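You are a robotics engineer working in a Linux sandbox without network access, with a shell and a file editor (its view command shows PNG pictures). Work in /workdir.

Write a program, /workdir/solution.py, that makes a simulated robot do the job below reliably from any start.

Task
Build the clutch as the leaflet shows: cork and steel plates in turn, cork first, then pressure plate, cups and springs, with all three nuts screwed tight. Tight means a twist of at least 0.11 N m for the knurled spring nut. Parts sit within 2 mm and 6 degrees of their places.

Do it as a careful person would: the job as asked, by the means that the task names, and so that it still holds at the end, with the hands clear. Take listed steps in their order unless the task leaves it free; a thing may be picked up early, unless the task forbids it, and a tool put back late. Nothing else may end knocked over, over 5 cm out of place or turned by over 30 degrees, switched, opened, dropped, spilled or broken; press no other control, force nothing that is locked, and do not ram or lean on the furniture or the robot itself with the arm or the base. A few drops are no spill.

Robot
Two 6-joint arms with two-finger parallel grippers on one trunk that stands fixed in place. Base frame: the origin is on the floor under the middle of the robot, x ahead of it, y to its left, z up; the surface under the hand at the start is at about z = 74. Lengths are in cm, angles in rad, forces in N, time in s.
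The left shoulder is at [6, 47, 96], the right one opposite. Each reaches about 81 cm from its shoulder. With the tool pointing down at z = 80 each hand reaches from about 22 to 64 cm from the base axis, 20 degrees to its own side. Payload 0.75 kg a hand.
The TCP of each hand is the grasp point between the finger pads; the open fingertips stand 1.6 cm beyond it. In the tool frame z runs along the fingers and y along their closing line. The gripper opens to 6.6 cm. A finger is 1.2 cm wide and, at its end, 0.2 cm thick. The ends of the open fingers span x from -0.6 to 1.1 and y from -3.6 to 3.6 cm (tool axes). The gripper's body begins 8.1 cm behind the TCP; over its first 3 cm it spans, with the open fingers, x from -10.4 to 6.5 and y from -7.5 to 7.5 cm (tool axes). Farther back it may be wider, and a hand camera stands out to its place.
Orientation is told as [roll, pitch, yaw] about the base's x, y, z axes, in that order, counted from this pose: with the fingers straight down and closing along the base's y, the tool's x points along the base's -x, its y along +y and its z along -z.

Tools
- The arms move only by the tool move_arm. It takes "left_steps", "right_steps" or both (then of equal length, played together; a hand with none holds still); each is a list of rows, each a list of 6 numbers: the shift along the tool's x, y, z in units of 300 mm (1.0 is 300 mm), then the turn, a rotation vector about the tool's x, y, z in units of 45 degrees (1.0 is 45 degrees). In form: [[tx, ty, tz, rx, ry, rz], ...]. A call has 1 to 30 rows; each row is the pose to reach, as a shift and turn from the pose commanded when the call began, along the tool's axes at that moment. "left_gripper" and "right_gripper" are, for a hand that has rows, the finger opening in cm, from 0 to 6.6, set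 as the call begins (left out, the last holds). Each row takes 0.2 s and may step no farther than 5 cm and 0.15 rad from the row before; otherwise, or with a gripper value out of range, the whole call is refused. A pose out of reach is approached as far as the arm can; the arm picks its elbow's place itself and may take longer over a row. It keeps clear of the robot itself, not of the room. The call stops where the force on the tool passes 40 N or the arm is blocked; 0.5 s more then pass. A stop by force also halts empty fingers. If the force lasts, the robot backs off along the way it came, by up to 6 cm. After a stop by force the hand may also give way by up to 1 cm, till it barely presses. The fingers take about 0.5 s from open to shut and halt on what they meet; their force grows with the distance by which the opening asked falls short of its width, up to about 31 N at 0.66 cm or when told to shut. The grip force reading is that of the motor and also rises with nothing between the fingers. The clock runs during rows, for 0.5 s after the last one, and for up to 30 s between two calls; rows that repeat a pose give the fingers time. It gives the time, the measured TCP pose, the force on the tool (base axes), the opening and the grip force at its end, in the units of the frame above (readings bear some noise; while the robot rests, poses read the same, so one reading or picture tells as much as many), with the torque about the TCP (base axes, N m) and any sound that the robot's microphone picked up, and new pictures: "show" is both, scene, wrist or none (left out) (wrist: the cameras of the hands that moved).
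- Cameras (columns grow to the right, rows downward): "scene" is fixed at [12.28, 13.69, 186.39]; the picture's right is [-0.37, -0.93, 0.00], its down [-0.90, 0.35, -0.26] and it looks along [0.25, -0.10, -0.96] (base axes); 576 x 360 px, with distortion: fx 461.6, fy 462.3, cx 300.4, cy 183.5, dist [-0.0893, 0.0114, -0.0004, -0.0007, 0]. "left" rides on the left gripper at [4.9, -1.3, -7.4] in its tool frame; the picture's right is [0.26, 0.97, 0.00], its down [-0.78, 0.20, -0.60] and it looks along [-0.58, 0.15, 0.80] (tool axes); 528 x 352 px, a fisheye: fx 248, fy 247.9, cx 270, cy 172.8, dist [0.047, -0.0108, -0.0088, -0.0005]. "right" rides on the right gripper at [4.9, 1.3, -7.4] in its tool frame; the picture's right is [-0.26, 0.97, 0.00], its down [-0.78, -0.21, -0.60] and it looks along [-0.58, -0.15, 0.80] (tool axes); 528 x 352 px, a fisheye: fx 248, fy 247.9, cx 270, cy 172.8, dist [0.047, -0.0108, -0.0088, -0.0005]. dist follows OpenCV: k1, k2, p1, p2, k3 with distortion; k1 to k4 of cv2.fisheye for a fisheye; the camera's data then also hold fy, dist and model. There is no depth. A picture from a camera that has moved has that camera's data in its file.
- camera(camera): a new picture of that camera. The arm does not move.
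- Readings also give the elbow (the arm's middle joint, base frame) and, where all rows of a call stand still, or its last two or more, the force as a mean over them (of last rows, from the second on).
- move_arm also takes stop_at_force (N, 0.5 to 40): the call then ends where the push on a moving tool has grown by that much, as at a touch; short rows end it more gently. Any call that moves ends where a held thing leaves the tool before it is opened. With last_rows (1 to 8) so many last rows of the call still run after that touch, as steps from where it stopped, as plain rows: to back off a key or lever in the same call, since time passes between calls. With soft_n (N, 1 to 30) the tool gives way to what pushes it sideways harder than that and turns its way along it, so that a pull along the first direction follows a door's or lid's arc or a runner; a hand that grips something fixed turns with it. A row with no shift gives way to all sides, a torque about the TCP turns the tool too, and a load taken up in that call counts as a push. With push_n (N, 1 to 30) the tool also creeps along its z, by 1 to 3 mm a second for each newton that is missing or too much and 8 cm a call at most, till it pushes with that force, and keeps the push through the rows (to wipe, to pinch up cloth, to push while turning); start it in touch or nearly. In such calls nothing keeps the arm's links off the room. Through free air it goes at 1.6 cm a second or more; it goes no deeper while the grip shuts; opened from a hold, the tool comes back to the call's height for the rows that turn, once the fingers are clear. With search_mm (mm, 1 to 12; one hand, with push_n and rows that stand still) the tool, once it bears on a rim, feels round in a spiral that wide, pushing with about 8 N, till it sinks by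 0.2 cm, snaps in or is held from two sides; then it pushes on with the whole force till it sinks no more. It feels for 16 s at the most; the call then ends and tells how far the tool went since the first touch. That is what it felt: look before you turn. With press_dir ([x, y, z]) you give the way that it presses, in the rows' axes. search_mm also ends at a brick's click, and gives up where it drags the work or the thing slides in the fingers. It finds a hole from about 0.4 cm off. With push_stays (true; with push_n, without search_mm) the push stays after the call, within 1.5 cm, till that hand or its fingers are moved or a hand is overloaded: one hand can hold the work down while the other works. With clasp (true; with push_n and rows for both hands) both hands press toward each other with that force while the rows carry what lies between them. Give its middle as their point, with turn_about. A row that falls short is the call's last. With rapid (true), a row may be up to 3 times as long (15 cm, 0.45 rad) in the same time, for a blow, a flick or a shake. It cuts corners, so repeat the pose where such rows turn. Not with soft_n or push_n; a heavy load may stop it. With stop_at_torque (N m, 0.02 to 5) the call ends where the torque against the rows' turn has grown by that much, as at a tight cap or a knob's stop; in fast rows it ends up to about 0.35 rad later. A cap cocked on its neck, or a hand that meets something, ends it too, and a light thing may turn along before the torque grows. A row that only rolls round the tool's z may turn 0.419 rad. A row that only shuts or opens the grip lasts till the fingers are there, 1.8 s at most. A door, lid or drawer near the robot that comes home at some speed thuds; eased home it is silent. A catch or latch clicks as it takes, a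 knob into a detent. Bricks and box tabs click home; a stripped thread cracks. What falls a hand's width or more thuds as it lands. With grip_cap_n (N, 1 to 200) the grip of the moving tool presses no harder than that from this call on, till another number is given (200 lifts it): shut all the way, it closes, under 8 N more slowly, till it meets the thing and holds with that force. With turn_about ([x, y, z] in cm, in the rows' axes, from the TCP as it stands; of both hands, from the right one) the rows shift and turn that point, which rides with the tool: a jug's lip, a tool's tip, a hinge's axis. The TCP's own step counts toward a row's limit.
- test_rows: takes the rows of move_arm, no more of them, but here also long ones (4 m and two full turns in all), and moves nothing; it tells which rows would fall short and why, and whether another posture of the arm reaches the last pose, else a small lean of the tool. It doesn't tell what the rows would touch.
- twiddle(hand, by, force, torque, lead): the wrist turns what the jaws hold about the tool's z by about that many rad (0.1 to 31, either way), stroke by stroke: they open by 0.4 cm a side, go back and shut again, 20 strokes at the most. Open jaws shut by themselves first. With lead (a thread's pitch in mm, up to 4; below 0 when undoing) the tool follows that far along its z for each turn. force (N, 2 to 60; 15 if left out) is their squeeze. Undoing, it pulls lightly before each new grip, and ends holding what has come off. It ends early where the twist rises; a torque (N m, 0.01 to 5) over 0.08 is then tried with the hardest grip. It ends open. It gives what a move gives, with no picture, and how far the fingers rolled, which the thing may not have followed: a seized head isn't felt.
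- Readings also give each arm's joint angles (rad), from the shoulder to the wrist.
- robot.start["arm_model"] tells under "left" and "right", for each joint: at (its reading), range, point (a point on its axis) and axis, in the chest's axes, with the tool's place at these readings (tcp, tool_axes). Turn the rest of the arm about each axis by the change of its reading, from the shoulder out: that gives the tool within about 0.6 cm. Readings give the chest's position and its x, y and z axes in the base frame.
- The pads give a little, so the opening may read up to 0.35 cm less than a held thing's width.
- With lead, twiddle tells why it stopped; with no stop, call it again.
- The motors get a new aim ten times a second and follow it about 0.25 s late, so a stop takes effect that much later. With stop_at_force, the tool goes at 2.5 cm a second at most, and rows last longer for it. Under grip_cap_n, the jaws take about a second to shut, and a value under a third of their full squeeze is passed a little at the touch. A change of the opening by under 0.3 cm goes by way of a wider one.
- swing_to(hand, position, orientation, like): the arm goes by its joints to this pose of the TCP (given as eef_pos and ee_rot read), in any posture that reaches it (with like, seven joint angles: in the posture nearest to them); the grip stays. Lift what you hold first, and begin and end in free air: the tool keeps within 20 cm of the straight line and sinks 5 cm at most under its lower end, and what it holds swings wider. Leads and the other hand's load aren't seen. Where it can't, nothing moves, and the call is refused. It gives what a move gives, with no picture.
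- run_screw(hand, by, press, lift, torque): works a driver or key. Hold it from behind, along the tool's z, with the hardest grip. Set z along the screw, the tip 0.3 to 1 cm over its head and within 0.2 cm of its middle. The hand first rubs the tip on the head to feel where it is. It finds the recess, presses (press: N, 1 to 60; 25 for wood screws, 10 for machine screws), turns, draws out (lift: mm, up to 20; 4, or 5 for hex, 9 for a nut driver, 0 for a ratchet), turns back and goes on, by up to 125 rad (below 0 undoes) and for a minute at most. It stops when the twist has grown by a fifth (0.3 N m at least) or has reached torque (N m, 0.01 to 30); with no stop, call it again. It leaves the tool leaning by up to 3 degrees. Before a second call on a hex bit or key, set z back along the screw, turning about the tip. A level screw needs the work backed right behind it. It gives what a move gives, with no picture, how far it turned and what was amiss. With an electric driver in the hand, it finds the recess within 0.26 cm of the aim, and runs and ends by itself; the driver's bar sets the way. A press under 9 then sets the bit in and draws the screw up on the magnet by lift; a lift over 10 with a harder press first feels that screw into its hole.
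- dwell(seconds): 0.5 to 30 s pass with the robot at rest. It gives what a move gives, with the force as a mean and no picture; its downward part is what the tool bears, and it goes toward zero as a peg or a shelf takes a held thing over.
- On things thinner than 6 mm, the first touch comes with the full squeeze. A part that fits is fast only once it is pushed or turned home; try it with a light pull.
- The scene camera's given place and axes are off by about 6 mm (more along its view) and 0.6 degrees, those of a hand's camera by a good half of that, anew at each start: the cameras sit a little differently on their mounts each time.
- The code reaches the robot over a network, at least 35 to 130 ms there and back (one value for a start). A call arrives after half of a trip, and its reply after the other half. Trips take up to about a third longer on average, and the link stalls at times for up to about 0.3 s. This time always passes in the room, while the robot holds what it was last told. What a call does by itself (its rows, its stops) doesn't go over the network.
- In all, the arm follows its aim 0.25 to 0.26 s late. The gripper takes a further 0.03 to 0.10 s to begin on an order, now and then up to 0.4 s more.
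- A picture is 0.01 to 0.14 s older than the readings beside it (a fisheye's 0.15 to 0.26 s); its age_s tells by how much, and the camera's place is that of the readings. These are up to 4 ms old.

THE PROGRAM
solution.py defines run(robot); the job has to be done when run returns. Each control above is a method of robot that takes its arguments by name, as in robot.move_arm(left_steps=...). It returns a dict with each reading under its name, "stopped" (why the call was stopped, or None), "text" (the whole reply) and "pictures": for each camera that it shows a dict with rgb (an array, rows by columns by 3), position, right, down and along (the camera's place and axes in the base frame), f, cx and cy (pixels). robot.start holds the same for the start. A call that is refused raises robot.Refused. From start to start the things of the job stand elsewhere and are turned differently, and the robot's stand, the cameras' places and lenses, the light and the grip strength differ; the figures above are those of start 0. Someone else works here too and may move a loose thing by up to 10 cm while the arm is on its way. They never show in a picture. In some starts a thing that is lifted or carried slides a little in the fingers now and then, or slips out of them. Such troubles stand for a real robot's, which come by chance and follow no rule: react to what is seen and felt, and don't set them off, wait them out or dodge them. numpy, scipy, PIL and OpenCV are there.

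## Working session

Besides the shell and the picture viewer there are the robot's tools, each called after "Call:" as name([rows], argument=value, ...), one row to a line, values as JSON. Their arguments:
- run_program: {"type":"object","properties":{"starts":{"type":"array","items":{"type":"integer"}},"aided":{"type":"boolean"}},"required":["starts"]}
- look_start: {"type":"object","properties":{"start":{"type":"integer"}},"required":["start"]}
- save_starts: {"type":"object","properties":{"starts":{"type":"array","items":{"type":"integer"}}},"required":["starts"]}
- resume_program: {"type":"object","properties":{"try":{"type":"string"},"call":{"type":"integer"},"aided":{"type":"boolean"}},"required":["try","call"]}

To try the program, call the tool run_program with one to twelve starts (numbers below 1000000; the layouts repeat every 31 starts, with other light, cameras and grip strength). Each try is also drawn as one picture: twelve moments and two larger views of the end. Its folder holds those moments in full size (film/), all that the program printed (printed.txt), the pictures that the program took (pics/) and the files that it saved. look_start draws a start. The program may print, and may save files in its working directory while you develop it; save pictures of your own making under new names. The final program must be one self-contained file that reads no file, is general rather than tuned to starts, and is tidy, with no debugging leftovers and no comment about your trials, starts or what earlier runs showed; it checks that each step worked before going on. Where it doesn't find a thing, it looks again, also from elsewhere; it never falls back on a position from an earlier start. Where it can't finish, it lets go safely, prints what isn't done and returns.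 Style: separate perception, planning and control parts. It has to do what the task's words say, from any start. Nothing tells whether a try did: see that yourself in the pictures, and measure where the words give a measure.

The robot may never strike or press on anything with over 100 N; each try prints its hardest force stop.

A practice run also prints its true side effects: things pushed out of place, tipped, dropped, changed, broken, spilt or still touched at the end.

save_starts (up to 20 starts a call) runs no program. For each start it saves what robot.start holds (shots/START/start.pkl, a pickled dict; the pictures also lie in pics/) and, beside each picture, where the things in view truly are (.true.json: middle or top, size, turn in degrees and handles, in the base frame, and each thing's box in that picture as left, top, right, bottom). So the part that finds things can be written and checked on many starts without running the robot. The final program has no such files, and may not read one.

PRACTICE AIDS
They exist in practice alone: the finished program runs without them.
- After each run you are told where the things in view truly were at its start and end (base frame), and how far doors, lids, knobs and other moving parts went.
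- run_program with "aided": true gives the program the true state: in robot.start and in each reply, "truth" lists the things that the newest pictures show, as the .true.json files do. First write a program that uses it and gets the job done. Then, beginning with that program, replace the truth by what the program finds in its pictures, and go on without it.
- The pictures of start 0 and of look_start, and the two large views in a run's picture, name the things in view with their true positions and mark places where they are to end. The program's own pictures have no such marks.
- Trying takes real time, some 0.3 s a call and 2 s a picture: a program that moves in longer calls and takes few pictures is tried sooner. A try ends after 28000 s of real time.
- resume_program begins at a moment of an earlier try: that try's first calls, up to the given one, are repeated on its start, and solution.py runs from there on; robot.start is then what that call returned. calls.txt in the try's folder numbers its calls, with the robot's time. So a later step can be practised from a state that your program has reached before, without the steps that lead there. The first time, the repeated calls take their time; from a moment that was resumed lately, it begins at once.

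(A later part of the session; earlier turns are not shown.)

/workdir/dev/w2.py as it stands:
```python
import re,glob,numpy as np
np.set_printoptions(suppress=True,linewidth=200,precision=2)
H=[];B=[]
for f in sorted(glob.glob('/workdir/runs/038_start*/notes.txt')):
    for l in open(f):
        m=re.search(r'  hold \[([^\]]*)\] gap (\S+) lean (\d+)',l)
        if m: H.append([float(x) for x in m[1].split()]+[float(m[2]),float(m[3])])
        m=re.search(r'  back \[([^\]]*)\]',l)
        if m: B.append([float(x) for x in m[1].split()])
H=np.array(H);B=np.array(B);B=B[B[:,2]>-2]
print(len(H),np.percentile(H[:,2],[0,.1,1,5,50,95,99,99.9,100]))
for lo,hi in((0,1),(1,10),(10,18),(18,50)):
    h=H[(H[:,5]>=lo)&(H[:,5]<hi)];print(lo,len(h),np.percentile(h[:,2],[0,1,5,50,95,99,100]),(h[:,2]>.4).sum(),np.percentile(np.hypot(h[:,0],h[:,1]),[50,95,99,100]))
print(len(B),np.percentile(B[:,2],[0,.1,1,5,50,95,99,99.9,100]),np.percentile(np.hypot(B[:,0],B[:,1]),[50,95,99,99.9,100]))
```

Call:
run_program(starts=[490,517,503,513,492,495])

```text
start 490: the program ran to its end; ended at 1678 s after 919 calls; force stops 0; side effects: none; picture: runs/039_start490/film.png
truly, at the start (base frame, cm): clutch basket middle [53.8, 24.4, 78.3], turned -96.0 degrees; cork plate middle [38.4, 49.3, 76.5], turned -81.0 degrees; steel plate middle [43.6, -3.7, 76.4], turned -103.0 degrees; cork plate middle [52.0, 49.4, 76.5], turned -69.0 degrees; steel plate middle [43.8, -17.5, 76.4], turned -84.0 degrees; cork plate middle [38.3, 63.1, 76.5], turned -96.0 degrees; steel plate middle [57.4, -17.3, 76.4], turned -109.0 degrees; cork plate middle [51.9, 63.2, 76.5], turned -75.0 degrees; pressure plate middle [51.8, -13.1, 77.3], turned 52.0 degrees; spring cup middle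 [38.8, 39.1, 76.4], turned 4.0 degrees; clutch spring middle [56.4, 35.0, 74.6], turned -179.0 degrees; spring cup middle [30.7, 39.8, 75.0], turned 132.0 degrees; clutch spring middle [32.2, 22.1, 75.5], turned 2.0 degrees; spring cup middle [31.6, 30.9, 75.0], turned -147.0 degrees; clutch spring middle [32.4, 14.7, 75.5], turned -37.0 degrees; knurled spring nut middle [30.5, -8.3, 74.8], turned 139.0 degrees
truly, at the end (base frame, cm): clutch basket middle [53.7, 24.5, 78.3], turned -97.0 degrees; cork plate middle [53.7, 24.5, 79.8], turned 143.0 degrees; pressure plate middle [53.7, 24.5, 80.8], turned 23.0 degrees; spring cup middle [52.9, 26.4, 79.6], turned -21.0 degrees; clutch spring middle [52.4, 22.9, 80.2], turned -131.0 degrees; spring cup middle [52.4, 22.9, 79.6], turned 152.0 degrees; clutch spring middle [52.9, 26.5, 80.2], turned 21.0 degrees; spring cup middle [55.8, 24.3, 79.6], turned -143.0 degrees; clutch spring middle [55.8, 24.3, 80.2], turned -14.0 degrees; knurled spring nut middle [52.9, 26.5, 82.5], turned 176.0 degrees; knurled spring nut middle [52.4, 22.8, 82.5], turned 178.0 degrees; knurled spring nut middle [55.8, 24.3, 82.5], turned -6.0 degrees; clutch parts board middle [45.2, 53.1, 75.1], turned -90.0 degrees; folded blue t-shirt middle [50.9, -53.4, 76.9], turned -89.0 degrees; folded blue t-shirt middle [52.6, -52.9, 74.9], turned -91.0 degrees
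The clutch is built, and all three nuts are tight.

start 517: the program ran to its end; ended at 1392 s after 755 calls; force stops 0; side effects: none; picture: runs/039_start517/film.png
truly, at the start (base frame, cm): clutch basket middle [55.0, 28.9, 78.3], turned -98.0 degrees; cork plate middle [46.8, 54.9, 76.5], turned -78.0 degrees; steel plate middle [45.6, 2.7, 76.4], turned -99.0 degrees; cork plate middle [60.3, 55.6, 76.5], turned -66.0 degrees; steel plate middle [46.7, -11.0, 76.4], turned -80.0 degrees; cork plate middle [46.0, 68.7, 76.5], turned -93.0 degrees; steel plate middle [60.3, -9.9, 76.4], turned -105.0 degrees; cork plate middle [59.6, 69.4, 76.5], turned -72.0 degrees; pressure plate middle [45.6, -11.5, 77.3], turned -40.0 degrees; spring cup middle [37.1, 30.2, 75.0], turned -142.0 degrees; clutch spring middle [65.7, 26.5, 75.5], turned -9.0 degrees; spring cup middle [41.8, 42.8, 76.4], turned 110.0 degrees; clutch spring middle [41.1, 20.0, 75.5], turned -156.0 degrees; spring cup middle [35.6, 58.5, 75.0], turned -151.0 degrees; knurled spring nut middle [42.4, 31.2, 74.8], turned -174.0 degrees; knurled spring nut middle [67.2, 14.1, 74.7], turned 92.0 degrees
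truly, at the end (base frame, cm): clutch basket middle [53.9, 29.6, 78.3], turned -95.0 degrees; cork plate middle [53.9, 29.6, 79.8], turned -155.0 degrees; pressure plate middle [53.9, 29.7, 80.8], turned -95.0 degrees; spring cup middle [56.0, 29.5, 79.6], turned -134.0 degrees; clutch spring middle [52.7, 27.9, 80.2], turned -109.0 degrees; spring cup middle [52.7, 28.0, 79.6], turned 146.0 degrees; clutch spring middle [56.0, 29.5, 80.2], turned -137.0 degrees; spring cup middle [53.0, 31.6, 79.6], turned 156.0 degrees; clutch spring middle [52.9, 31.6, 80.2], turned -56.0 degrees; knurled spring nut middle [53.0, 31.5, 82.5], turned -175.0 degrees; knurled spring nut middle [52.7, 27.9, 82.5], turned -175.0 degrees; knurled spring nut middle [56.0, 29.4, 82.5], turned -91.0 degrees; folded blue t-shirt middle [55.9, -48.4, 76.9], turned -89.0 degrees; clutch parts board middle [53.3, 59.1, 75.1], turned -87.0 degrees; folded blue t-shirt middle [57.6, -47.9, 74.9], turned -91.0 degrees
Setback: the fingers missed the steel plate
The clutch is built, and all three nuts are tight.

start 503: the program crashed; ended at 7 s after 2 calls; force stops 0; side effects: none; picture: runs/039_start503/film.png
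truly, at the start (base frame, cm): clutch basket middle [52.8, 13.7, 78.3], turned 27.0 degrees; cork plate middle [51.7, 37.7, 76.5], turned -81.0 degrees; steel plate middle [51.7, -9.7, 76.4], turned -104.0 degrees; cork plate middle [65.3, 37.7, 76.5], turned -69.0 degrees; steel plate middle [51.7, -23.5, 76.4], turned -87.0 degrees; cork plate middle [51.7, 51.5, 76.5], turned -96.0 degrees; steel plate middle [65.3, -23.5, 76.4], turned -110.0 degrees; cork plate middle [65.3, 51.5, 76.5], turned -75.0 degrees; pressure plate middle [59.4, -14.1, 77.0], turned 107.0 degrees; spring cup middle [42.6, 40.9, 75.0], turned 69.0 degrees; clutch spring middle [70.7, 23.6, 75.5], turned -68.0 degrees; spring cup middle [66.0, 9.4, 75.0], turned 15.0 degrees; clutch spring middle [58.5, 25.9, 76.9], turned 177.0 degrees; spring cup middle [67.3, 23.8, 75.0], turned -161.0 degrees; clutch spring middle [69.2, -8.7, 76.9], turned -91.0 degrees; knurled spring nut middle [43.4, -1.1, 74.7], turned 92.0 degrees
truly, at the end (base frame, cm): clutch basket middle [52.8, 13.7, 78.3], turned 27.0 degrees; cork plate middle [51.7, 37.7, 76.5], turned -81.0 degrees; steel plate middle [51.7, -9.7, 76.4], turned -104.0 degrees; cork plate middle [65.3, 37.7, 76.5], turned -69.0 degrees; steel plate middle [51.7, -23.5, 76.4], turned -87.0 degrees; cork plate middle [51.7, 51.5, 76.5], turned -96.0 degrees; steel plate middle [65.3, -23.5, 76.4], turned -110.0 degrees; cork plate middle [65.3, 51.5, 76.5], turned -75.0 degrees; pressure plate middle [59.4, -14.1, 77.0], turned 107.0 degrees; spring cup middle [42.6, 40.9, 75.0], turned 69.0 degrees; clutch spring middle [70.7, 23.6, 75.5], turned -68.0 degrees; spring cup middle [66.0, 9.4, 75.0], turned 15.0 degrees; clutch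 spring middle [58.5, 25.9, 76.9], turned 177.0 degrees; spring cup middle [67.3, 23.8, 75.0], turned -161.0 degrees; clutch spring middle [69.2, -8.7, 76.9], turned -91.0 degrees; knurled spring nut middle [43.4, -1.1, 74.7], turned 92.0 degrees
Traceback (most recent call last):
  File "solution.py", line 3479, in run
    job.persist(job.surveyor.take_stock)
    ~~~~~~~~~~~^^^^^^^^^^^^^^^^^^^^^^^^^
  File "solution.py", line 3224, in persist
    return step(*arguments)
  File "solution.py", line 2777, in take_stock
    scene, shots = self.scene, self.survey()
                               ~~~~~~~~~~~^^
  File "solution.py", line 2760, in survey
    self.find_tray(hand)
    ~~~~~~~~~~~~~~^^^^^^
  File "solution.py", line 2730, in find_tray
    if self.scene.spot_tray(self.worker.arms[hand].shot()):
                            ~~~~~~~~~~~~~~~~~~~~~~~~~~~^^
  File "solution.py", line 2500, in shot
    return Shot(self.hand, self.joints, self.gap, self.reply["pictures"][self.hand])
                                                  ~~~~~~~~~~~~~~~~~~~~~~^^^^^^^^^^^
KeyError: 'right'

start 513: the program ran to its end; ended at 1581 s after 1052 calls; force stops 0; side effects: none; picture: runs/039_start513/film.png
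truly, at the start (base frame, cm): clutch basket middle [55.4, -0.5, 78.3], turned -93.0 degrees; cork plate middle [46.7, 22.7, 76.5], turned -81.0 degrees; steel plate middle [47.3, -26.3, 76.4], turned -102.0 degrees; cork plate middle [60.3, 22.7, 76.5], turned -69.0 degrees; steel plate middle [47.7, -40.1, 76.4], turned -83.0 degrees; cork plate middle [46.7, 36.5, 76.5], turned -96.0 degrees; steel plate middle [61.3, -39.6, 76.4], turned -108.0 degrees; cork plate middle [60.3, 36.5, 76.5], turned -75.0 degrees; pressure plate middle [60.8, -40.7, 77.3], turned -72.0 degrees; spring cup middle [43.1, 7.4, 74.9], turned -174.0 degrees; clutch spring middle [41.4, -4.6, 75.5], turned 7.0 degrees; spring cup middle [66.6, 8.6, 75.0], turned 34.0 degrees; clutch spring middle [69.1, 35.6, 75.5], turned 174.0 degrees; spring cup middle [36.0, 23.9, 75.0], turned -142.0 degrees; clutch spring middle [42.1, -0.4, 75.5], turned -147.0 degrees; knurled spring nut middle [38.0, -28.3, 74.8], turned 102.0 degrees
truly, at the end (base frame, cm): clutch basket middle [55.3, -0.7, 78.3], turned -95.0 degrees; cork plate middle [55.3, -0.8, 78.8], turned -155.0 degrees; cork plate middle [55.3, -0.8, 78.3], turned -35.0 degrees; cork plate middle [55.3, -0.7, 79.8], turned -155.0 degrees; cork plate middle [55.3, -0.8, 79.3], turned -155.0 degrees; pressure plate middle [55.2, -0.8, 80.8], turned -94.0 degrees; spring cup middle [54.0, -2.5, 79.6], turned -59.0 degrees; clutch spring middle [57.3, -0.9, 80.2], turned -157.0 degrees; spring cup middle [54.3, 1.1, 79.6], turned 2.0 degrees; clutch spring middle [54.3, 1.1, 80.2], turned 138.0 degrees; spring cup middle [57.3, -0.9, 79.6], turned -54.0 degrees; clutch spring middle [54.0, -2.4, 80.2], turned -142.0 degrees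; knurled spring nut middle [54.1, -2.5, 82.5], turned -170.0 degrees; knurled spring nut middle [57.4, -0.9, 82.5], turned 117.0 degrees; knurled spring nut middle [54.4, 1.2, 82.5], turned -149.0 degrees; clutch fittings board middle [54.2, -29.8, 75.1], turned -88.0 degrees
Setback: the spring does not go down
Setback: the basket is not where it was
The clutch is built, and all three nuts are tight.

start 492: the program ran to its end; ended at 1783 s after 1033 calls; force stops 0; side effects: none; picture: runs/039_start492/film.png
truly, at the start (base frame, cm): clutch basket middle [53.9, 3.5, 78.3], turned -90.0 degrees; cork plate middle [43.3, 28.7, 76.5], turned -77.0 degrees; steel plate middle [41.3, -19.6, 76.4], turned -102.0 degrees; cork plate middle [56.9, 29.7, 76.5], turned -65.0 degrees; steel plate middle [41.8, -33.4, 76.4], turned -85.0 degrees; cork plate middle [42.3, 42.4, 76.5], turned -92.0 degrees; steel plate middle [55.4, -32.9, 76.4], turned -108.0 degrees; cork plate middle [55.8, 43.4, 76.5], turned -71.0 degrees; pressure plate middle [54.2, -22.8, 76.9], turned 100.0 degrees; spring cup middle [36.0, 17.9, 74.9], turned -51.0 degrees; clutch spring middle [42.7, 16.6, 76.9], turned 84.0 degrees; spring cup middle [32.1, 0.4, 75.0], turned -49.0 degrees; clutch spring middle [33.7, 25.7, 75.5], turned 110.0 degrees; spring cup middle [30.6, -6.3, 75.0], turned 162.0 degrees; clutch spring middle [38.3, -0.1, 75.5], turned -159.0 degrees; knurled spring nut middle [41.6, -3.0, 74.8], turned -149.0 degrees
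truly, at the end (base frame, cm): clutch basket middle [53.7, 3.7, 78.3], turned -91.0 degrees; cork plate middle [53.8, 3.6, 78.8], turned -151.0 degrees; cork plate middle [53.8, 3.6, 79.3], turned -31.0 degrees; cork plate middle [53.7, 3.6, 79.8], turned -91.0 degrees; cork plate middle [53.8, 3.6, 78.3], turned -151.0 degrees; pressure plate middle [53.7, 3.7, 80.8], turned 30.0 degrees; spring cup middle [52.6, 1.9, 79.6], turned -179.0 degrees; clutch spring middle [52.6, 5.5, 80.2], turned 107.0 degrees; spring cup middle [52.6, 5.5, 79.6], turned -35.0 degrees; clutch spring middle [52.6, 1.9, 80.2], turned 163.0 degrees; spring cup middle [55.8, 3.7, 79.6], turned -109.0 degrees; clutch spring middle [55.8, 3.7, 80.2], turned -123.0 degrees; knurled spring nut middle [55.8, 3.6, 82.5], turned -115.0 degrees; knurled spring nut middle [52.7, 1.9, 82.5], turned -174.0 degrees; knurled spring nut middle [52.7, 5.5, 82.5], turned -90.0 degrees; clutch parts board middle [50.1, 32.9, 75.1], turned -86.0 degrees
Setback: a part slipped out of the fingers
Setback: the spring does not fit in as it is held
The clutch is built, and all three nuts are tight.

start 495: the program ran to its end; ended at 1643 s after 861 calls; force stops 0; side effects: none; picture: runs/039_start495/film.png
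truly, at the start (base frame, cm): clutch basket middle [50.4, 13.2, 78.3], turned -88.0 degrees; cork plate middle [41.5, 42.3, 76.5], turned -88.0 degrees; steel plate middle [42.7, -13.0, 76.4], turned -106.0 degrees; cork plate middle [55.0, 40.7, 76.5], turned -76.0 degrees; steel plate middle [42.3, -26.8, 76.4], turned -89.0 degrees; cork plate middle [43.2, 56.0, 76.5], turned -103.0 degrees; steel plate middle [55.9, -27.2, 76.4], turned -112.0 degrees; cork plate middle [56.7, 54.3, 76.5], turned -82.0 degrees; pressure plate middle [58.2, -16.6, 77.0], turned 82.0 degrees; spring cup middle [39.3, 22.8, 75.0], turned -55.0 degrees; clutch spring middle [60.8, 16.2, 75.5], turned 102.0 degrees; spring cup middle [33.7, 22.9, 75.0], turned 28.0 degrees; clutch spring middle [61.7, 26.9, 74.6], turned 76.0 degrees; spring cup middle [31.1, 8.1, 75.0], turned 91.0 degrees; clutch spring middle [54.5, -2.5, 76.9], turned -139.0 degrees; knurled spring nut middle [31.9, -23.7, 74.8], turned -62.0 degrees
truly, at the end (base frame, cm): clutch basket middle [49.8, 13.7, 78.3], turned -87.0 degrees; cork plate middle [49.8, 13.7, 79.8], turned -147.0 degrees; pressure plate middle [49.8, 13.8, 80.8], turned 31.0 degrees; spring cup middle [48.7, 15.5, 79.6], turned -54.0 degrees; clutch spring middle [51.9, 13.8, 80.2], turned 113.0 degrees; spring cup middle [48.8, 11.9, 79.6], turned -3.0 degrees; clutch spring middle [48.8, 11.9, 80.2], turned 97.0 degrees; spring cup middle [51.9, 13.8, 79.6], turned 136.0 degrees; clutch spring middle [48.8, 15.5, 80.2], turned -100.0 degrees; knurled spring nut middle [48.9, 11.9, 82.5], turned -30.0 degrees; knurled spring nut middle [51.9, 13.8, 82.5], turned -72.0 degrees; knurled spring nut middle [48.7, 15.5, 82.5],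 turned 60.0 degrees; clutch parts board middle [48.7, 45.2, 75.1], turned -97.0 degrees; folded blue t-shirt middle [50.9, -63.4, 76.9], turned -89.0 degrees; folded blue t-shirt middle [52.6, -62.9, 74.9], turned -91.0 degrees; clutch fittings board middle [49.4, -17.0, 75.1], turned -92.0 degrees
The clutch is built, and all three nuts are tight.
```

```bash
cd /workdir && cat src/m_survey.py; cat runs/039_start503/notes.txt; grep -n "def spot_tray" -A24 src/e_scene.py; sed -i 's/038/039/' dev/w2.py; python3 dev/w2.py
```

```text
# --------------------------------------------------------------------------
# Control: looking the table over
# --------------------------------------------------------------------------

class Surveyor:
    """Finds the things on the table."""

    # Targets ahead of the table's middle and toward the hand's own side, distances, and turns of the wrist.
    TRAY_VIEWS = [(0, 29, 36, 0.0), (-12, 38, 30, -0.7), (0, 29, 28, -1.6), (0, 29, 28, 1.6)]
    TABLE_VIEWS = [(12, 42, 28, 0.7), (15, 22, 28, 0.0), (14, 4, 28, -0.5), (0, 10, 28, 0.0),
                   (-13, 2, 28, 0.5), (-15, 20, 28, 0.0)]
    EDGE_VIEWS = [(x, y, 22, spin) for x, spin in ((-17, 0.9), (17, -0.9)) for y in (42, 28, 14, 2)[::-x // 17]]

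    def __init__(self, worker):
        self.worker, self.scene, self.refuted, self.leaflet_seen = worker, worker.scene, [], False

    def views(self, hand, views, offset=(0, 0)):
        """Looks at places on the table one after the other, and yields the shots."""
        side = SIDES[hand]
        for x, y, distance, spin in views:
            target = apply(self.scene.middle(), (x + offset[0], side * (y + offset[1]), 1))
            if self.worker.look(target, distance, side * spin, hands=[hand]):
                yield self.worker.arm.shot()

    def find_tray(self, hand):
        if self.scene.spot_tray(self.worker.arms[hand].shot()):
            return
        for x, y in itertools.product((42, 52), (0, -14, 14)):
            if self.worker.look((x, 10 + 32 * SIDES[hand] + y, TABLE), 38, hands=[hand]):
                if self.scene.spot_tray(self.worker.arm.shot()):
                    return
        raise Setback("the %s tray was not found" % hand)

    def find_basket(self):
        for offset, hand in itertools.product(((0, 0), (-8, 0), (4, 8)), SIDES):
            for _ in self.views(hand, [(0, 0, 34, 0.0)], offset):
                if self.scene.spot_basket(self.worker.picture(), self.scene.middle()[:3, 3], 18):
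                    return
        raise Setback("the basket was not found")

    def find_leaflet(self):
        for x, hand in itertools.product((-12, -18), SIDES):
            tool = self.scene.middle() @ pose(pointing(0, 15 * DEG), (x, 10 * SIDES[hand], 28))
            if np.isfinite(self.worker.space.strain(hand, tool)):
                self.worker.use(hand)
                self.worker.go(tool, **SEE)
                self.leaflet_seen = self.scene.spot_leaflet(self.worker.picture())
                if self.leaflet_seen:
                    return
        raise Setback("the leaflet was not found")

    def survey(self):
        """Calibrates both arms while they look the table over, and gives their shots."""
        scene, shots = self.scene, []
        for hand in SIDES:
            self.find_tray(hand)
        if not self.leaflet_seen:  # Until it is seen, a stand-in keeps the hands off the space behind the trays.
            scene.leaflet = Thing(Leaflet(), scene.middle() @ flat_pose(15, 0, 0))
        for hand in SIDES:
            for views in (self.TRAY_VIEWS, self.TABLE_VIEWS):
                for shot in self.views(hand, views):
                    scene.calibrate(shot)
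                    shots.append(shot)
                if not scene.basket:
                    self.find_basket()
                if not self.leaflet_seen:
                    self.find_leaflet()
        scene.calibration.solve(3)
        return shots

    def take_stock(self):
        """Finds the furniture of the job, and as many of the parts as lie in plain view."""
        scene, shots = self.scene, self.survey()
        for shape in (PressurePlate(), SteelPlate(), CorkPlate()):
            own = [shot for shot in shots if shot.hand == shape.side][:len(self.TRAY_VIEWS)]
            self.check(shape, scene.suspect_plates(own, shape, scene.trays[shape.side].pose[:3, 3], 14), 5)
            self.check_slots(shape)
        shapes = [Cup(), Nut(), Spring()]
        for shape, suspects in zip(shapes, scene.suspect_sleeves(shots, shapes, scene.middle()[:3, 3], 54)):
            self.check(shape, suspects)

    def check(self, shape, suspects, most=8, thorough=False):
        """Takes a close look at places that seem to show a part, as long as one of its kind is missing."""
        scene, is_plate = self.scene, isinstance(shape, Plate)
        ranked = [(score * 0.5 ** self.letdowns(shape, place), place) for score, place in suspects]
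        for score, place in sorted(ranked, key=first, reverse=True)[:most]:
            if scene.missing(shape) <= 0 or not scene.is_new(shape, place) or score < 0.025:
                continue
            note('suspect', shape.name, '%.2f' % score, tell(place))
            found = place
            if not (is_plate and score > 0.55):
                picture = self.look_closely(shape, place)
                found = scene.identify(picture, shape, place) if picture else None
            if found is not None and not is_plate and (thorough or lean_of(found) > 0.5):
                found = self.review(shape, found, picture)
            if found is not None and scene.is_new(shape, found):
                scene.parts.append(Thing(shape, found))
            else:
                self.refuted.append(Thing(shape, place))

    def look_closely(self, shape, place):
        """A picture of a place, from another side after each letdown; a plate is first seen face on, then aslant."""
        count = self.letdowns(shape, place)
        slant, facing = (0.65 * (count % 3 > 0), place[:3, 2]) if isinstance(shape, Plate) else (0.45, UP)
        return self.worker.look(place[:3, 3], shape.close_look, (0, 1.4, -1.4)[count % 3], slant, facing)

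    def check_slots(self, shape):
        """Takes a close look at the bare rails for a ring that did not show from afar."""
        if not isinstance(shape, PressurePlate):
            self.check(shape, [(0.2, place) for place in self.scene.bare_slots(shape)])

    def review(self, shape, place, picture):
        """The pose of a small part after two more looks at it from other sides, or None if these do not show it."""
        others = [self.worker.look(place[:3, 3], shape.close_look, spin, slant)
                  for spin, slant in ((1.6, 0.45), (-1.6, 0.1))]
        others = [other for other in others if other]
        places = [place] + [self.scene.identify(other, shape, place) for other in others]
        return self.scene.agreed_pose([picture] + others, shape, [place for place in places if place is not None])

    def distrust(self, part):
        """Forgets a part that may have been seen wrongly, so that its kind is searched for anew."""
        self.scene.parts.remove(part)
        self.refuted.append(part)

    def letdowns(self, shape, place):
        """How often a close look at a place did not show a kind of part."""
        return sum(apart(place, other.pose) < 1.2 for other in of_kind(self.refuted, shape))

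    def check_shots(self, shots, shape, centre, reach, most):
        """Follows up what some shots seem to show of a kind of part; tells whether one more was found."""
        scene, before = self.scene, self.scene.missing(shape)
        if shots and isinstance(shape, Plate):
            self.check(shape, scene.suspect_plates(shots, shape, centre, reach), most)
        elif shots:
            suspects = scene.suspect_sleeves(shots, [shape], centre, reach)[0] + scene.suspects_on_lid(shots, shape)
            self.check(shape, suspects, most, thorough=True)
        return scene.missing(shape) < before

    def check_leaning(self, shot, shape, centre):
        """Follows up what a shot seems to show of a plate that leans on something; tells whether one was found."""
        before = self.scene.missing(shape)
        self.check(shape, self.scene.suspect_plates([shot], shape, centre, 11, leaning=True), 2)
        return self.scene.missing(shape) < before

    def follow_lead(self, lead):
        """Looks for a part round the place where it was last seen."""
        shots, shape, centre = [], lead.shape, np.array([*lead.pose[:2, 3], TABLE + Tray.top])
        for spin, distance, slant in ((0, 26, 0.1), (1.4, 26, 0.3), (-1.4, 32, 0.3)):
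            if self.scene.missing(shape) > 0 and self.worker.look(centre, distance, spin, slant):
                shots.append(self.worker.arm.shot())
                if (self.check_shots(shots, shape, centre, distance - 11, 1 + len(shots))
                        or isinstance(shape, Plate) and self.check_leaning(shots[-1], shape, centre)):
                    return True
        return False

    def follow_leads(self):
        while self.scene.leads:
            self.follow_lead(self.scene.leads.pop())

    def search(self, shape):
        """Looks the whole table over for a kind of part, from new places each time."""
        scene, before = self.scene, self.scene.missing(shape)
        for offset, views in (((0, 0), self.EDGE_VIEWS), ((2, -3), self.TRAY_VIEWS + self.TABLE_VIEWS),
                              ((-3, 5), self.EDGE_VIEWS + self.TRAY_VIEWS)):
            if isinstance(shape, Plate):
                self.check_slots(shape)
            for hand in sorted(SIDES, key=lambda hand: hand != getattr(shape, "side", hand)):
                centre = apply(scene.middle(), (0, 24 * SIDES[hand], 0))
                if (scene.missing(shape) < before
                        or self.check_shots(list(self.views(hand, views, offset)), shape, centre, 32, 5)):
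                    return True
        return False


[0] mount left [0.07 0.06 0.43] 0.80
[2] END sim 6 real 4 cpu 1 rss 112
32:    def spot_tray(self, shot):
33-        """Looks for the tray on a hand's own side."""
34-        hand, side = shot.hand, SIDES[shot.hand]
35-        self.calibration.learn_mount(shot)
36-        if hand not in self.trays:
37-            picture = self.calibration.picture(shot)
38-            fit = find_tray(picture, Tray(side), np.array([48, 10 + 32 * side, TABLE]), 22)
39-            if fit:
40-                self.trays[hand] = Thing(Tray(side), standing(fit.pose))
41-                self.calibration.record(shot, picture, self.trays[hand], fit)
42-                self.calibration.solve(4)
43-        return hand in self.trays
44-
45-    def spot_basket(self, picture, centre, reach):
46-        shape = self.basket.shape if self.basket else Basket()
47-        fit = find_basket(picture, shape, centre, reach, self.basket and yaw_of(self.basket.pose))
48-        note('basket', tell(fit.pose), merit(fit))
49-        if merit(fit) > 0.38:
50-            self.basket, self.basket_lost = Thing(shape, standing(fit.pose)), False
51-        return merit(fit) > 0.38
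52-
53-    def spot_leaflet(self, picture):
54-        fit = find_leaflet(picture, Leaflet(), self.middle() @ flat_pose(18, 0, 0))
55-        note('leaflet', tell(inverse(self.middle()) @ fit.pose), merit(fit))
56-        if merit(fit) > 0.4:
347 [-0.62 -0.58 -0.34 -0.27  0.    0.26  0.32  0.49  0.54]
0 173 [-0.35 -0.3  -0.24  0.    0.25  0.27  0.28] 0 [0.09 0.19 0.26 0.37]Traceback (most recent call last):
  File "/workdir/dev/w2.py", line 13, in <module>
    h=H[(H[:,5]>=lo)&(H[:,5]<hi)];print(lo,len(h),np.percentile(h[:,2],[0,1,5,50,95,99,100]),(h[:,2]>.4).sum(),np.percentile(np.hypot(h[:,0],h[:,1]),[50,95,99,100]))
                                                  ~~~~~~~~~~~~~^^^^^^^^^^^^^^^^^^^^^^^^^^^^^
    return _quantile_unchecked(
        a, q, axis, out, overwrite_input, method, keepdims, weights)
    return _ureduce(a,
                    func=_quantile_ureduce_func,
    ...<5 lines>...
                    overwrite_input=overwrite_input,
                    method=method)
    r = func(a, **kwargs)
    result = _quantile(arr,
                       quantiles=q,
    ...<2 lines>...
                       out=out,
                       weights=wgt)
    slices_having_nans = np.isnan(arr[-1, ...])
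                                  ~~~^^^^^^^^^
IndexError: index -1 is out of bounds for axis 0 with size 0
```

```bash
cd /workdir && grep -n "SETBACK" runs/039_start513/notes.txt; n=$(grep -n "SETBACK the spring does not go" runs/039_start513/notes.txt | cut -d: -f1); sed -n "$((n-105)),$((n+40))p" runs/039_start513/notes.txt | grep -v "edge\|there" | cut -c1-140; grep -n "def find_tray" -A25 src/c_vision.py
```

```text
558:[308] SETBACK the spring does not go down
951:[606] SETBACK the basket is not where it was
[249] LAID spring cup hang -0.13 [-1.89 -1.11  5.37] yaw 0.0 lean 1.5 want [-1.83 -1.05  5.53] yaw 0.0 lean 0.0  
[249] SEAT spring cup sim 501 real 374
[249] MOVE spring cup 2.95 right 48 True [43.63  6.99 74.89] yaw -91.4 lean 82.0
[251] sight spring cup [44.12  7.01 74.83] yaw -90.4 lean 82.1 0.39 86 [ 0.49  0.02 -0.06] 
[251]    stands out 0.15
[252] sight spring cup [44.14  7.01 74.88] yaw -89.2 lean 82.2 0.33 86 [ 0.01 -0.    0.05] 
[252]    stands out 0.15
[257] gap 1.92 of 2.09 [ 0.01  0.06 -0.03  0.  ]
[258] held [-0.02 -0.06  0.08  0.89 -1.61 -1.03] 0.45 68 gap 1.92 [44.18  7.12 79.5 ] yaw -72.9 lean 80.4 
[259] held [ 0.03 -0.   -0.01  0.15  0.2  -0.16] 0.66 68 gap 1.92 [54.9  -2.92 87.04] yaw 11.3 lean 1.1 
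[259]   basket 0.46 176 [55.96 -1.06 74.14] yaw -94.2 lean 0.2 
[259]   in basket [ 1.89 -0.93 12.9 ] yaw 105.5 lean 1.0
[261] held [-0.01 -0.    0.01  0.11 -0.19 -0.13] 0.64 68 gap 1.92 [54.89 -2.87 84.34] yaw 10.7 lean 1.3 
[261]   basket 0.45 190 [56.11 -1.03 74.14] yaw -94.5 lean 0.1 
[261]   in basket [ 1.91 -1.1  10.2 ] yaw 105.1 lean 1.1
[261] lined [ 0.06  0.06  0.1  -0.  ]
[263] lowered [0.03 0.06 0.02 0.  ]
[264] held [ 0.    0.    0.    0.08 -0.84 -0.1 ] 0.53 67 gap 1.92 [54.93 -2.78 82.55] yaw 10.6 lean 1.5 
[264]   basket 0.47 197 [56.11 -1.04 74.2 ] yaw -94.0 lean 0.3 
[264]   in basket [ 1.79 -1.09  8.35] yaw 104.6 lean 1.4
[264] lined [ 0.02 -0.06 -0.07  0.01]
[266] lowered [ 0.11  0.02  0.03 -0.  ]
[267] opened 2.56 from 1.92
[268]   basket 0.40 225 [56.2  -1.01 74.17] yaw -94.7 lean 0.3 
[268]   seat fits [0.46 0.06 0.07 0.12 0.09 0.1  0.16 0.16 0.14 0.11 0.13]
[268]   seat fit [ 1.93 -1.14  5.35] yaw -0.0 lean 2.0 0.68 52
[268] LAID spring cup hang -0.14 [ 1.93 -1.14  5.35] yaw -0.0 lean 2.0 want [ 1.83 -1.06  5.53] yaw 0.0 lean 0.0  
[268] SEAT spring sim 535 real 408
[268] MOVE spring 0.99 right 36 True [42.66 -0.86 75.56] yaw 0.0 lean 0.1
[269] sight spring [42.74 -0.85 75.42] yaw 0.0 lean 0.3 0.60 100 [ 0.08  0.01 -0.14] 
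[270] sight spring [42.81 -0.82 75.41] yaw 0.0 lean 0.5 0.55 100 [ 0.07  0.03 -0.01] 
[274] gap 1.09 of 1.24 [-0.11 -0.18 -0.09 -0.  ]
[275] held [-0.23 -0.04  0.19 -0.12  3.48  0.09] 0.59 64 gap 1.09 [43.12 -0.68 80.05] yaw 14.7 lean 2.8 
[276] held [ 0.02 -0.    0.02 -0.02  0.16  0.02] 0.55 64 gap 1.09 [58.55 -1.42 87.58] yaw 40.1 lean 0.8 
[276]   basket 0.52 95 [55.9  -1.06 74.08] yaw -95.0 lean 0.2 
[276]   in basket [ 0.12  2.62 13.51] yaw 135.1 lean 0.7
[278] held [-0.02 -0.    0.02 -0.07  0.09  0.06] 0.59 64 gap 1.09 [58.09 -1.26 84.65] yaw 39.7 lean 0.8 
[278]   basket 0.49 165 [56.14 -1.06 73.92] yaw -94.0 lean 0.5 
[278]   in basket [-0.01  2.04 10.72] yaw 133.7 lean 1.1
[279] lined [ 0.09 -0.03  0.14  0.  ]
[283] lowered [0.12 0.05 0.13 0.  ]
[284] held [-0.21 -0.02  0.22 -0.32 -4.78  0.28] 0.62 65 gap 1.10 [58.31 -1.12 82.63] yaw 41.1 lean 5.0 
[284]   basket 0.40 181 [56.12 -1.03 73.97] yaw -94.1 lean 0.7 
[284]   in basket [-0.15  2.27  8.63] yaw 135.2 lean 4.3
[287] lined [-0.06 -0.04  0.12 -0.  ]
[289] felt in [-0.21 -0.12 -0.91  0.  ]
[292] held [-0.35 -0.03  0.32 -0.62 -3.2   0.46] 0.54 65 gap 1.10 [58.34 -1.28 82.4 ] yaw 40.8 lean 3.3 
[293] held [-0.05  0.01  0.   -0.16  0.25  0.1 ] 0.34 64 gap 1.10 [58.14 -1.44 82.84] yaw 40.7 lean 1.9 
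[293]   basket 0.44 176 [56.03 -1.16 73.95] yaw -94.4 lean 0.9 
[293]   in basket [0.   2.2  8.88] yaw 135.2 lean 1.3
[293] lined [-0.08 -0.02 -0.1  -0.  ]
[295] felt in [-0.31 -0.23 -0.84  0.  ]
[298] held [-0.21 -0.03  0.24  0.24 -1.92 -0.13] 0.53 65 gap 1.10 [58.12 -1.36 83.4 ] yaw 40.4 lean 2.4 
[299] held [-0.03 -0.01  0.03 -0.01 -0.32  0.01] 0.49 65 gap 1.10 [58.32 -1.27 83.  ] yaw 40.7 lean 2.9 
[299]   basket 0.34 187 [56.01 -1.15 73.85] yaw -95.2 lean 0.8 
[299]   in basket [-0.18  2.37  9.03] yaw 135.1 lean 2.1
[300] lined [-0.07  0.03 -0.04 -0.  ]
[302] felt in [-0.27 -0.12 -1.07  0.  ]
[304] held [-0.07  0.05 -0.1  -0.54  2.43  0.3 ] 0.34 65 gap 1.12 [57.8  -1.64 83.22] yaw 40.5 lean 2.5 
[305] held [ 0.01  0.   -0.   -0.06  0.    0.04] 0.31 66 gap 1.12 [58.02 -1.43 82.85] yaw 40.5 lean 1.7 
[305]   basket 0.50 171 [56.01 -1.25 73.88] yaw -94.8 lean 0.7 
[305]   in basket [-0.05  2.1   8.96] yaw 135.3 lean 2.4
[305] lined [ 0.07 -0.03 -0.18 -0.01]
[307] felt in [-0.34 -0.31 -1.08  0.  ]
[308] SETBACK the spring does not go down
[310] held [-0.08 -0.07  0.17  0.5  -1.71 -0.31] 0.60 64 gap 1.12 [ 51.38 -19.85  81.45] yaw 0.7 lean 2.4 
[314] put miss [-0.15 -0.   -0.1   0.  ]
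[315] opened 1.73 from 1.12
[316] sight spring [ 50.76 -20.17  76.8 ] yaw -0.0 lean 0.3 0.65 100 [-0.46  0.08 -0.1 ] 
[316] MOVE spring 1.13 right 36 True [41.9  -5.05 75.48] yaw -0.0 lean 0.1
[317] sight spring [42.   -5.02 75.5 ] yaw 0.0 lean 0.1 0.59 100 [0.1  0.03 0.03] 
[318] sight spring [42.06 -5.02 75.46] yaw 0.0 lean 0.4 0.57 100 [ 0.05 -0.01 -0.04] 
[323] gap 1.11 of 1.24 [ 0.05 -0.   -0.04 -0.  ]
[324] held [-0.03 -0.04  0.08  0.18  1.97 -0.13] 0.51 67 gap 1.11 [42.11 -5.12 79.89] yaw 14.7 lean 2.4 
[325] held [ 0.03 -0.01  0.14  0.61 -2.19 -0.48] 0.64 65 gap 1.11 [57.9  -1.28 87.23] yaw 70.6 lean 3.0 
[325]   basket 0.62 141 [55.99 -1.16 73.86] yaw -94.5 lean 0.7 
[325]   in basket [-0.2   1.94 13.36] yaw 165.1 lean 2.5
[327] held [ 0.    0.    0.    0.05  0.03 -0.04] 0.63 65 gap 1.11 [58.17 -1.4  84.86] yaw 70.4 lean 1.0 
[327]   basket 0.56 156 [55.96 -1.16 73.89] yaw -94.5 lean 0.7 
[327]   in basket [-0.06  2.25 10.97] yaw 164.9 lean 0.4
[328] lined [ 0.01  0.07 -0.19 -0.  ]
[330] lowered [-0.02 -0.1  -0.09  0.  ]
[331] held [ 0.01 -0.01 -0.01  0.08  0.04 -0.06] 0.53 65 gap 1.11 [58.   -1.34 82.6 ] yaw 70.6 lean 0.5 
[331]   basket 0.50 165 [55.92 -1.16 73.97] yaw -94.6 lean 0.4 
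[331]   in basket [-0.05  2.11  8.63] yaw 165.3 lean 0.2
[331] lined [-0.01 -0.05  0.15 -0.  ]
[333] lowered [-0.02 -0.06 -0.11  0.  ]
[334] opened 1.70 from 1.11
291:def find_tray(picture, tray, centre, reach):
292-    """The fit of a tray near a point on the table, or None if none shows there; the camera's pose may be far off."""
293-    view = FlatView(picture, centre + tray.top * UP, reach + tray.size, 0.4)
294-    matches = view.matches(tray.outline(), np.arange(-20, 21, 4) * DEG, 0.7, 2 + int(reach / 5))
295-    fits = [fit_shape(picture, tray, raised(place, -tray.top), doubt(2, 2, 4, 3), WIDE_SPREADS)
296-            for _, place in matches if apart(place, pose(None, centre)) < reach + 8]
297-    return max((fit for fit in fits if tray_merit(picture, tray, fit) > 0.45), key=merit, default=None)
298-
299-
300-def find_leaflet(picture, leaflet, guess):
301-    poses = slid(guess, 16, 1.0, np.arange(-16, 17, 4) * DEG)
302-    best = np.argsort(-edge_scores(picture, leaflet, poses, 4))[:40:8]
303-    return max((fit_shape(picture, leaflet, poses[k], doubt(2, 0.3, 0.5, 3), WIDE_SPREADS) for k in best), key=merit)
304-
305-
306-def turned_fit(picture, shape, guess, prior):
307-    """Fits a round shape whose centre is about known but not its turn."""
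308-    period = 2 * np.pi / shape.symmetry
309-    poses = slid(guess, 0.2, 0.2, np.arange(-period / 2, period / 2, 3 * DEG))
310-    start = poses[np.argmax(edge_scores(picture, shape, poses, 1.0))]
311-    return fit_shape(picture, shape, start, prior)
312-
313-
314-def screened_fit(picture, shape, guess, prior, screens):
315-    """Fits a shape that lies very close to a guess, and that other things partly hide."""
316-    return fit_shape(picture, Screened(shape, guess, screens, picture.camera), guess, prior, (2, 1.2, 0.8, 0.7))
```

```bash
cd /workdir; cat src/m_survey.py; grep -n "def shot" -A14 src/k_arm.py
```

```text
# --------------------------------------------------------------------------
# Control: looking the table over
# --------------------------------------------------------------------------

class Surveyor:
    """Finds the things on the table."""

    # Targets ahead of the table's middle and toward the hand's own side, distances, and turns of the wrist.
    TRAY_VIEWS = [(0, 29, 36, 0.0), (-12, 38, 30, -0.7), (0, 29, 28, -1.6), (0, 29, 28, 1.6)]
    TABLE_VIEWS = [(12, 42, 28, 0.7), (15, 22, 28, 0.0), (14, 4, 28, -0.5), (0, 10, 28, 0.0),
                   (-13, 2, 28, 0.5), (-15, 20, 28, 0.0)]
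    EDGE_VIEWS = [(x, y, 22, spin) for x, spin in ((-17, 0.9), (17, -0.9)) for y in (42, 28, 14, 2)[::-x // 17]]

    def __init__(self, worker):
        self.worker, self.scene, self.refuted, self.leaflet_seen = worker, worker.scene, [], False

    def views(self, hand, views, offset=(0, 0)):
        """Looks at places on the table one after the other, and yields the shots."""
        side = SIDES[hand]
        for x, y, distance, spin in views:
            target = apply(self.scene.middle(), (x + offset[0], side * (y + offset[1]), 1))
            if self.worker.look(target, distance, side * spin, hands=[hand]):
                yield self.worker.arm.shot()

    def find_tray(self, hand):
        if self.scene.spot_tray(self.worker.arms[hand].shot()):
            return
        for x, y in itertools.product((42, 52), (0, -14, 14)):
            if self.worker.look((x, 10 + 32 * SIDES[hand] + y, TABLE), 38, hands=[hand]):
                if self.scene.spot_tray(self.worker.arm.shot()):
                    return
        raise Setback("the %s tray was not found" % hand)

    def find_basket(self):
        for offset, hand in itertools.product(((0, 0), (-8, 0), (4, 8)), SIDES):
            for _ in self.views(hand, [(0, 0, 34, 0.0)], offset):
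                if self.scene.spot_basket(self.worker.picture(), self.scene.middle()[:3, 3], 18):
                    return
        raise Setback("the basket was not found")

    def find_leaflet(self):
        for x, hand in itertools.product((-12, -18), SIDES):
            tool = self.scene.middle() @ pose(pointing(0, 15 * DEG), (x, 10 * SIDES[hand], 28))
            if np.isfinite(self.worker.space.strain(hand, tool)):
                self.worker.use(hand)
                self.worker.go(tool, **SEE)
                self.leaflet_seen = self.scene.spot_leaflet(self.worker.picture())
                if self.leaflet_seen:
                    return
        raise Setback("the leaflet was not found")

    def survey(self):
        """Calibrates both arms while they look the table over, and gives their shots."""
        scene, shots = self.scene, []
        for hand in SIDES:
            self.find_tray(hand)
        if not self.leaflet_seen:  # Until it is seen, a stand-in keeps the hands off the space behind the trays.
            scene.leaflet = Thing(Leaflet(), scene.middle() @ flat_pose(15, 0, 0))
        for hand in SIDES:
            for views in (self.TRAY_VIEWS, self.TABLE_VIEWS):
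                for shot in self.views(hand, views):
                    scene.calibrate(shot)
                    shots.append(shot)
                if not scene.basket:
                    self.find_basket()
                if not self.leaflet_seen:
                    self.find_leaflet()
        scene.calibration.solve(3)
        return shots

    def take_stock(self):
        """Finds the furniture of the job, and as many of the parts as lie in plain view."""
        scene, shots = self.scene, self.survey()
        for shape in (PressurePlate(), SteelPlate(), CorkPlate()):
            own = [shot for shot in shots if shot.hand == shape.side][:len(self.TRAY_VIEWS)]
            self.check(shape, scene.suspect_plates(own, shape, scene.trays[shape.side].pose[:3, 3], 14), 5)
            self.check_slots(shape)
        shapes = [Cup(), Nut(), Spring()]
        for shape, suspects in zip(shapes, scene.suspect_sleeves(shots, shapes, scene.middle()[:3, 3], 54)):
            self.check(shape, suspects)

    def check(self, shape, suspects, most=8, thorough=False):
        """Takes a close look at places that seem to show a part, as long as one of its kind is missing."""
        scene, is_plate = self.scene, isinstance(shape, Plate)
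        ranked = [(score * 0.5 ** self.letdowns(shape, place), place) for score, place in suspects]
        for score, place in sorted(ranked, key=first, reverse=True)[:most]:
            if scene.missing(shape) <= 0 or not scene.is_new(shape, place) or score < 0.025:
                continue
            note('suspect', shape.name, '%.2f' % score, tell(place))
            found = place
            if not (is_plate and score > 0.55):
                picture = self.look_closely(shape, place)
                found = scene.identify(picture, shape, place) if picture else None
            if found is not None and not is_plate and (thorough or lean_of(found) > 0.5):
                found = self.review(shape, found, picture)
            if found is not None and scene.is_new(shape, found):
                scene.parts.append(Thing(shape, found))
            else:
                self.refuted.append(Thing(shape, place))

    def look_closely(self, shape, place):
        """A picture of a place, from another side after each letdown; a plate is first seen face on, then aslant."""
        count = self.letdowns(shape, place)
        slant, facing = (0.65 * (count % 3 > 0), place[:3, 2]) if isinstance(shape, Plate) else (0.45, UP)
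        return self.worker.look(place[:3, 3], shape.close_look, (0, 1.4, -1.4)[count % 3], slant, facing)

    def check_slots(self, shape):
        """Takes a close look at the bare rails for a ring that did not show from afar."""
        if not isinstance(shape, PressurePlate):
            self.check(shape, [(0.2, place) for place in self.scene.bare_slots(shape)])

    def review(self, shape, place, picture):
        """The pose of a small part after two more looks at it from other sides, or None if these do not show it."""
        others = [self.worker.look(place[:3, 3], shape.close_look, spin, slant)
                  for spin, slant in ((1.6, 0.45), (-1.6, 0.1))]
        others = [other for other in others if other]
        places = [place] + [self.scene.identify(other, shape, place) for other in others]
        return self.scene.agreed_pose([picture] + others, shape, [place for place in places if place is not None])

    def distrust(self, part):
        """Forgets a part that may have been seen wrongly, so that its kind is searched for anew."""
        self.scene.parts.remove(part)
        self.refuted.append(part)

    def letdowns(self, shape, place):
        """How often a close look at a place did not show a kind of part."""
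        return sum(apart(place, other.pose) < 1.2 for other in of_kind(self.refuted, shape))

    def check_shots(self, shots, shape, centre, reach, most):
        """Follows up what some shots seem to show of a kind of part; tells whether one more was found."""
        scene, before = self.scene, self.scene.missing(shape)
        if shots and isinstance(shape, Plate):
            self.check(shape, scene.suspect_plates(shots, shape, centre, reach), most)
        elif shots:
            suspects = scene.suspect_sleeves(shots, [shape], centre, reach)[0] + scene.suspects_on_lid(shots, shape)
            self.check(shape, suspects, most, thorough=True)
        return scene.missing(shape) < before

    def check_leaning(self, shot, shape, centre):
        """Follows up what a shot seems to show of a plate that leans on something; tells whether one was found."""
        before = self.scene.missing(shape)
        self.check(shape, self.scene.suspect_plates([shot], shape, centre, 11, leaning=True), 2)
        return self.scene.missing(shape) < before

    def follow_lead(self, lead):
        """Looks for a part round the place where it was last seen."""
        shots, shape, centre = [], lead.shape, np.array([*lead.pose[:2, 3], TABLE + Tray.top])
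        for spin, distance, slant in ((0, 26, 0.1), (1.4, 26, 0.3), (-1.4, 32, 0.3)):
            if self.scene.missing(shape) > 0 and self.worker.look(centre, distance, spin, slant):
                shots.append(self.worker.arm.shot())
                if (self.check_shots(shots, shape, centre, distance - 11, 1 + len(shots))
                        or isinstance(shape, Plate) and self.check_leaning(shots[-1], shape, centre)):
                    return True
        return False

    def follow_leads(self):
        while self.scene.leads:
            self.follow_lead(self.scene.leads.pop())

    def search(self, shape):
        """Looks the whole table over for a kind of part, from new places each time."""
        scene, before = self.scene, self.scene.missing(shape)
        for offset, views in (((0, 0), self.EDGE_VIEWS), ((2, -3), self.TRAY_VIEWS + self.TABLE_VIEWS),
                              ((-3, 5), self.EDGE_VIEWS + self.TRAY_VIEWS)):
            if isinstance(shape, Plate):
                self.check_slots(shape)
            for hand in sorted(SIDES, key=lambda hand: hand != getattr(shape, "side", hand)):
                centre = apply(scene.middle(), (0, 24 * SIDES[hand], 0))
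                if (scene.missing(shape) < before
                        or self.check_shots(list(self.views(hand, views, offset)), shape, centre, 32, 5)):
                    return True
        return False


227:    def shot(self):
228-        """The picture of the last reply."""
229-        return Shot(self.hand, self.joints, self.gap, self.reply["pictures"][self.hand])
230-
231-
```

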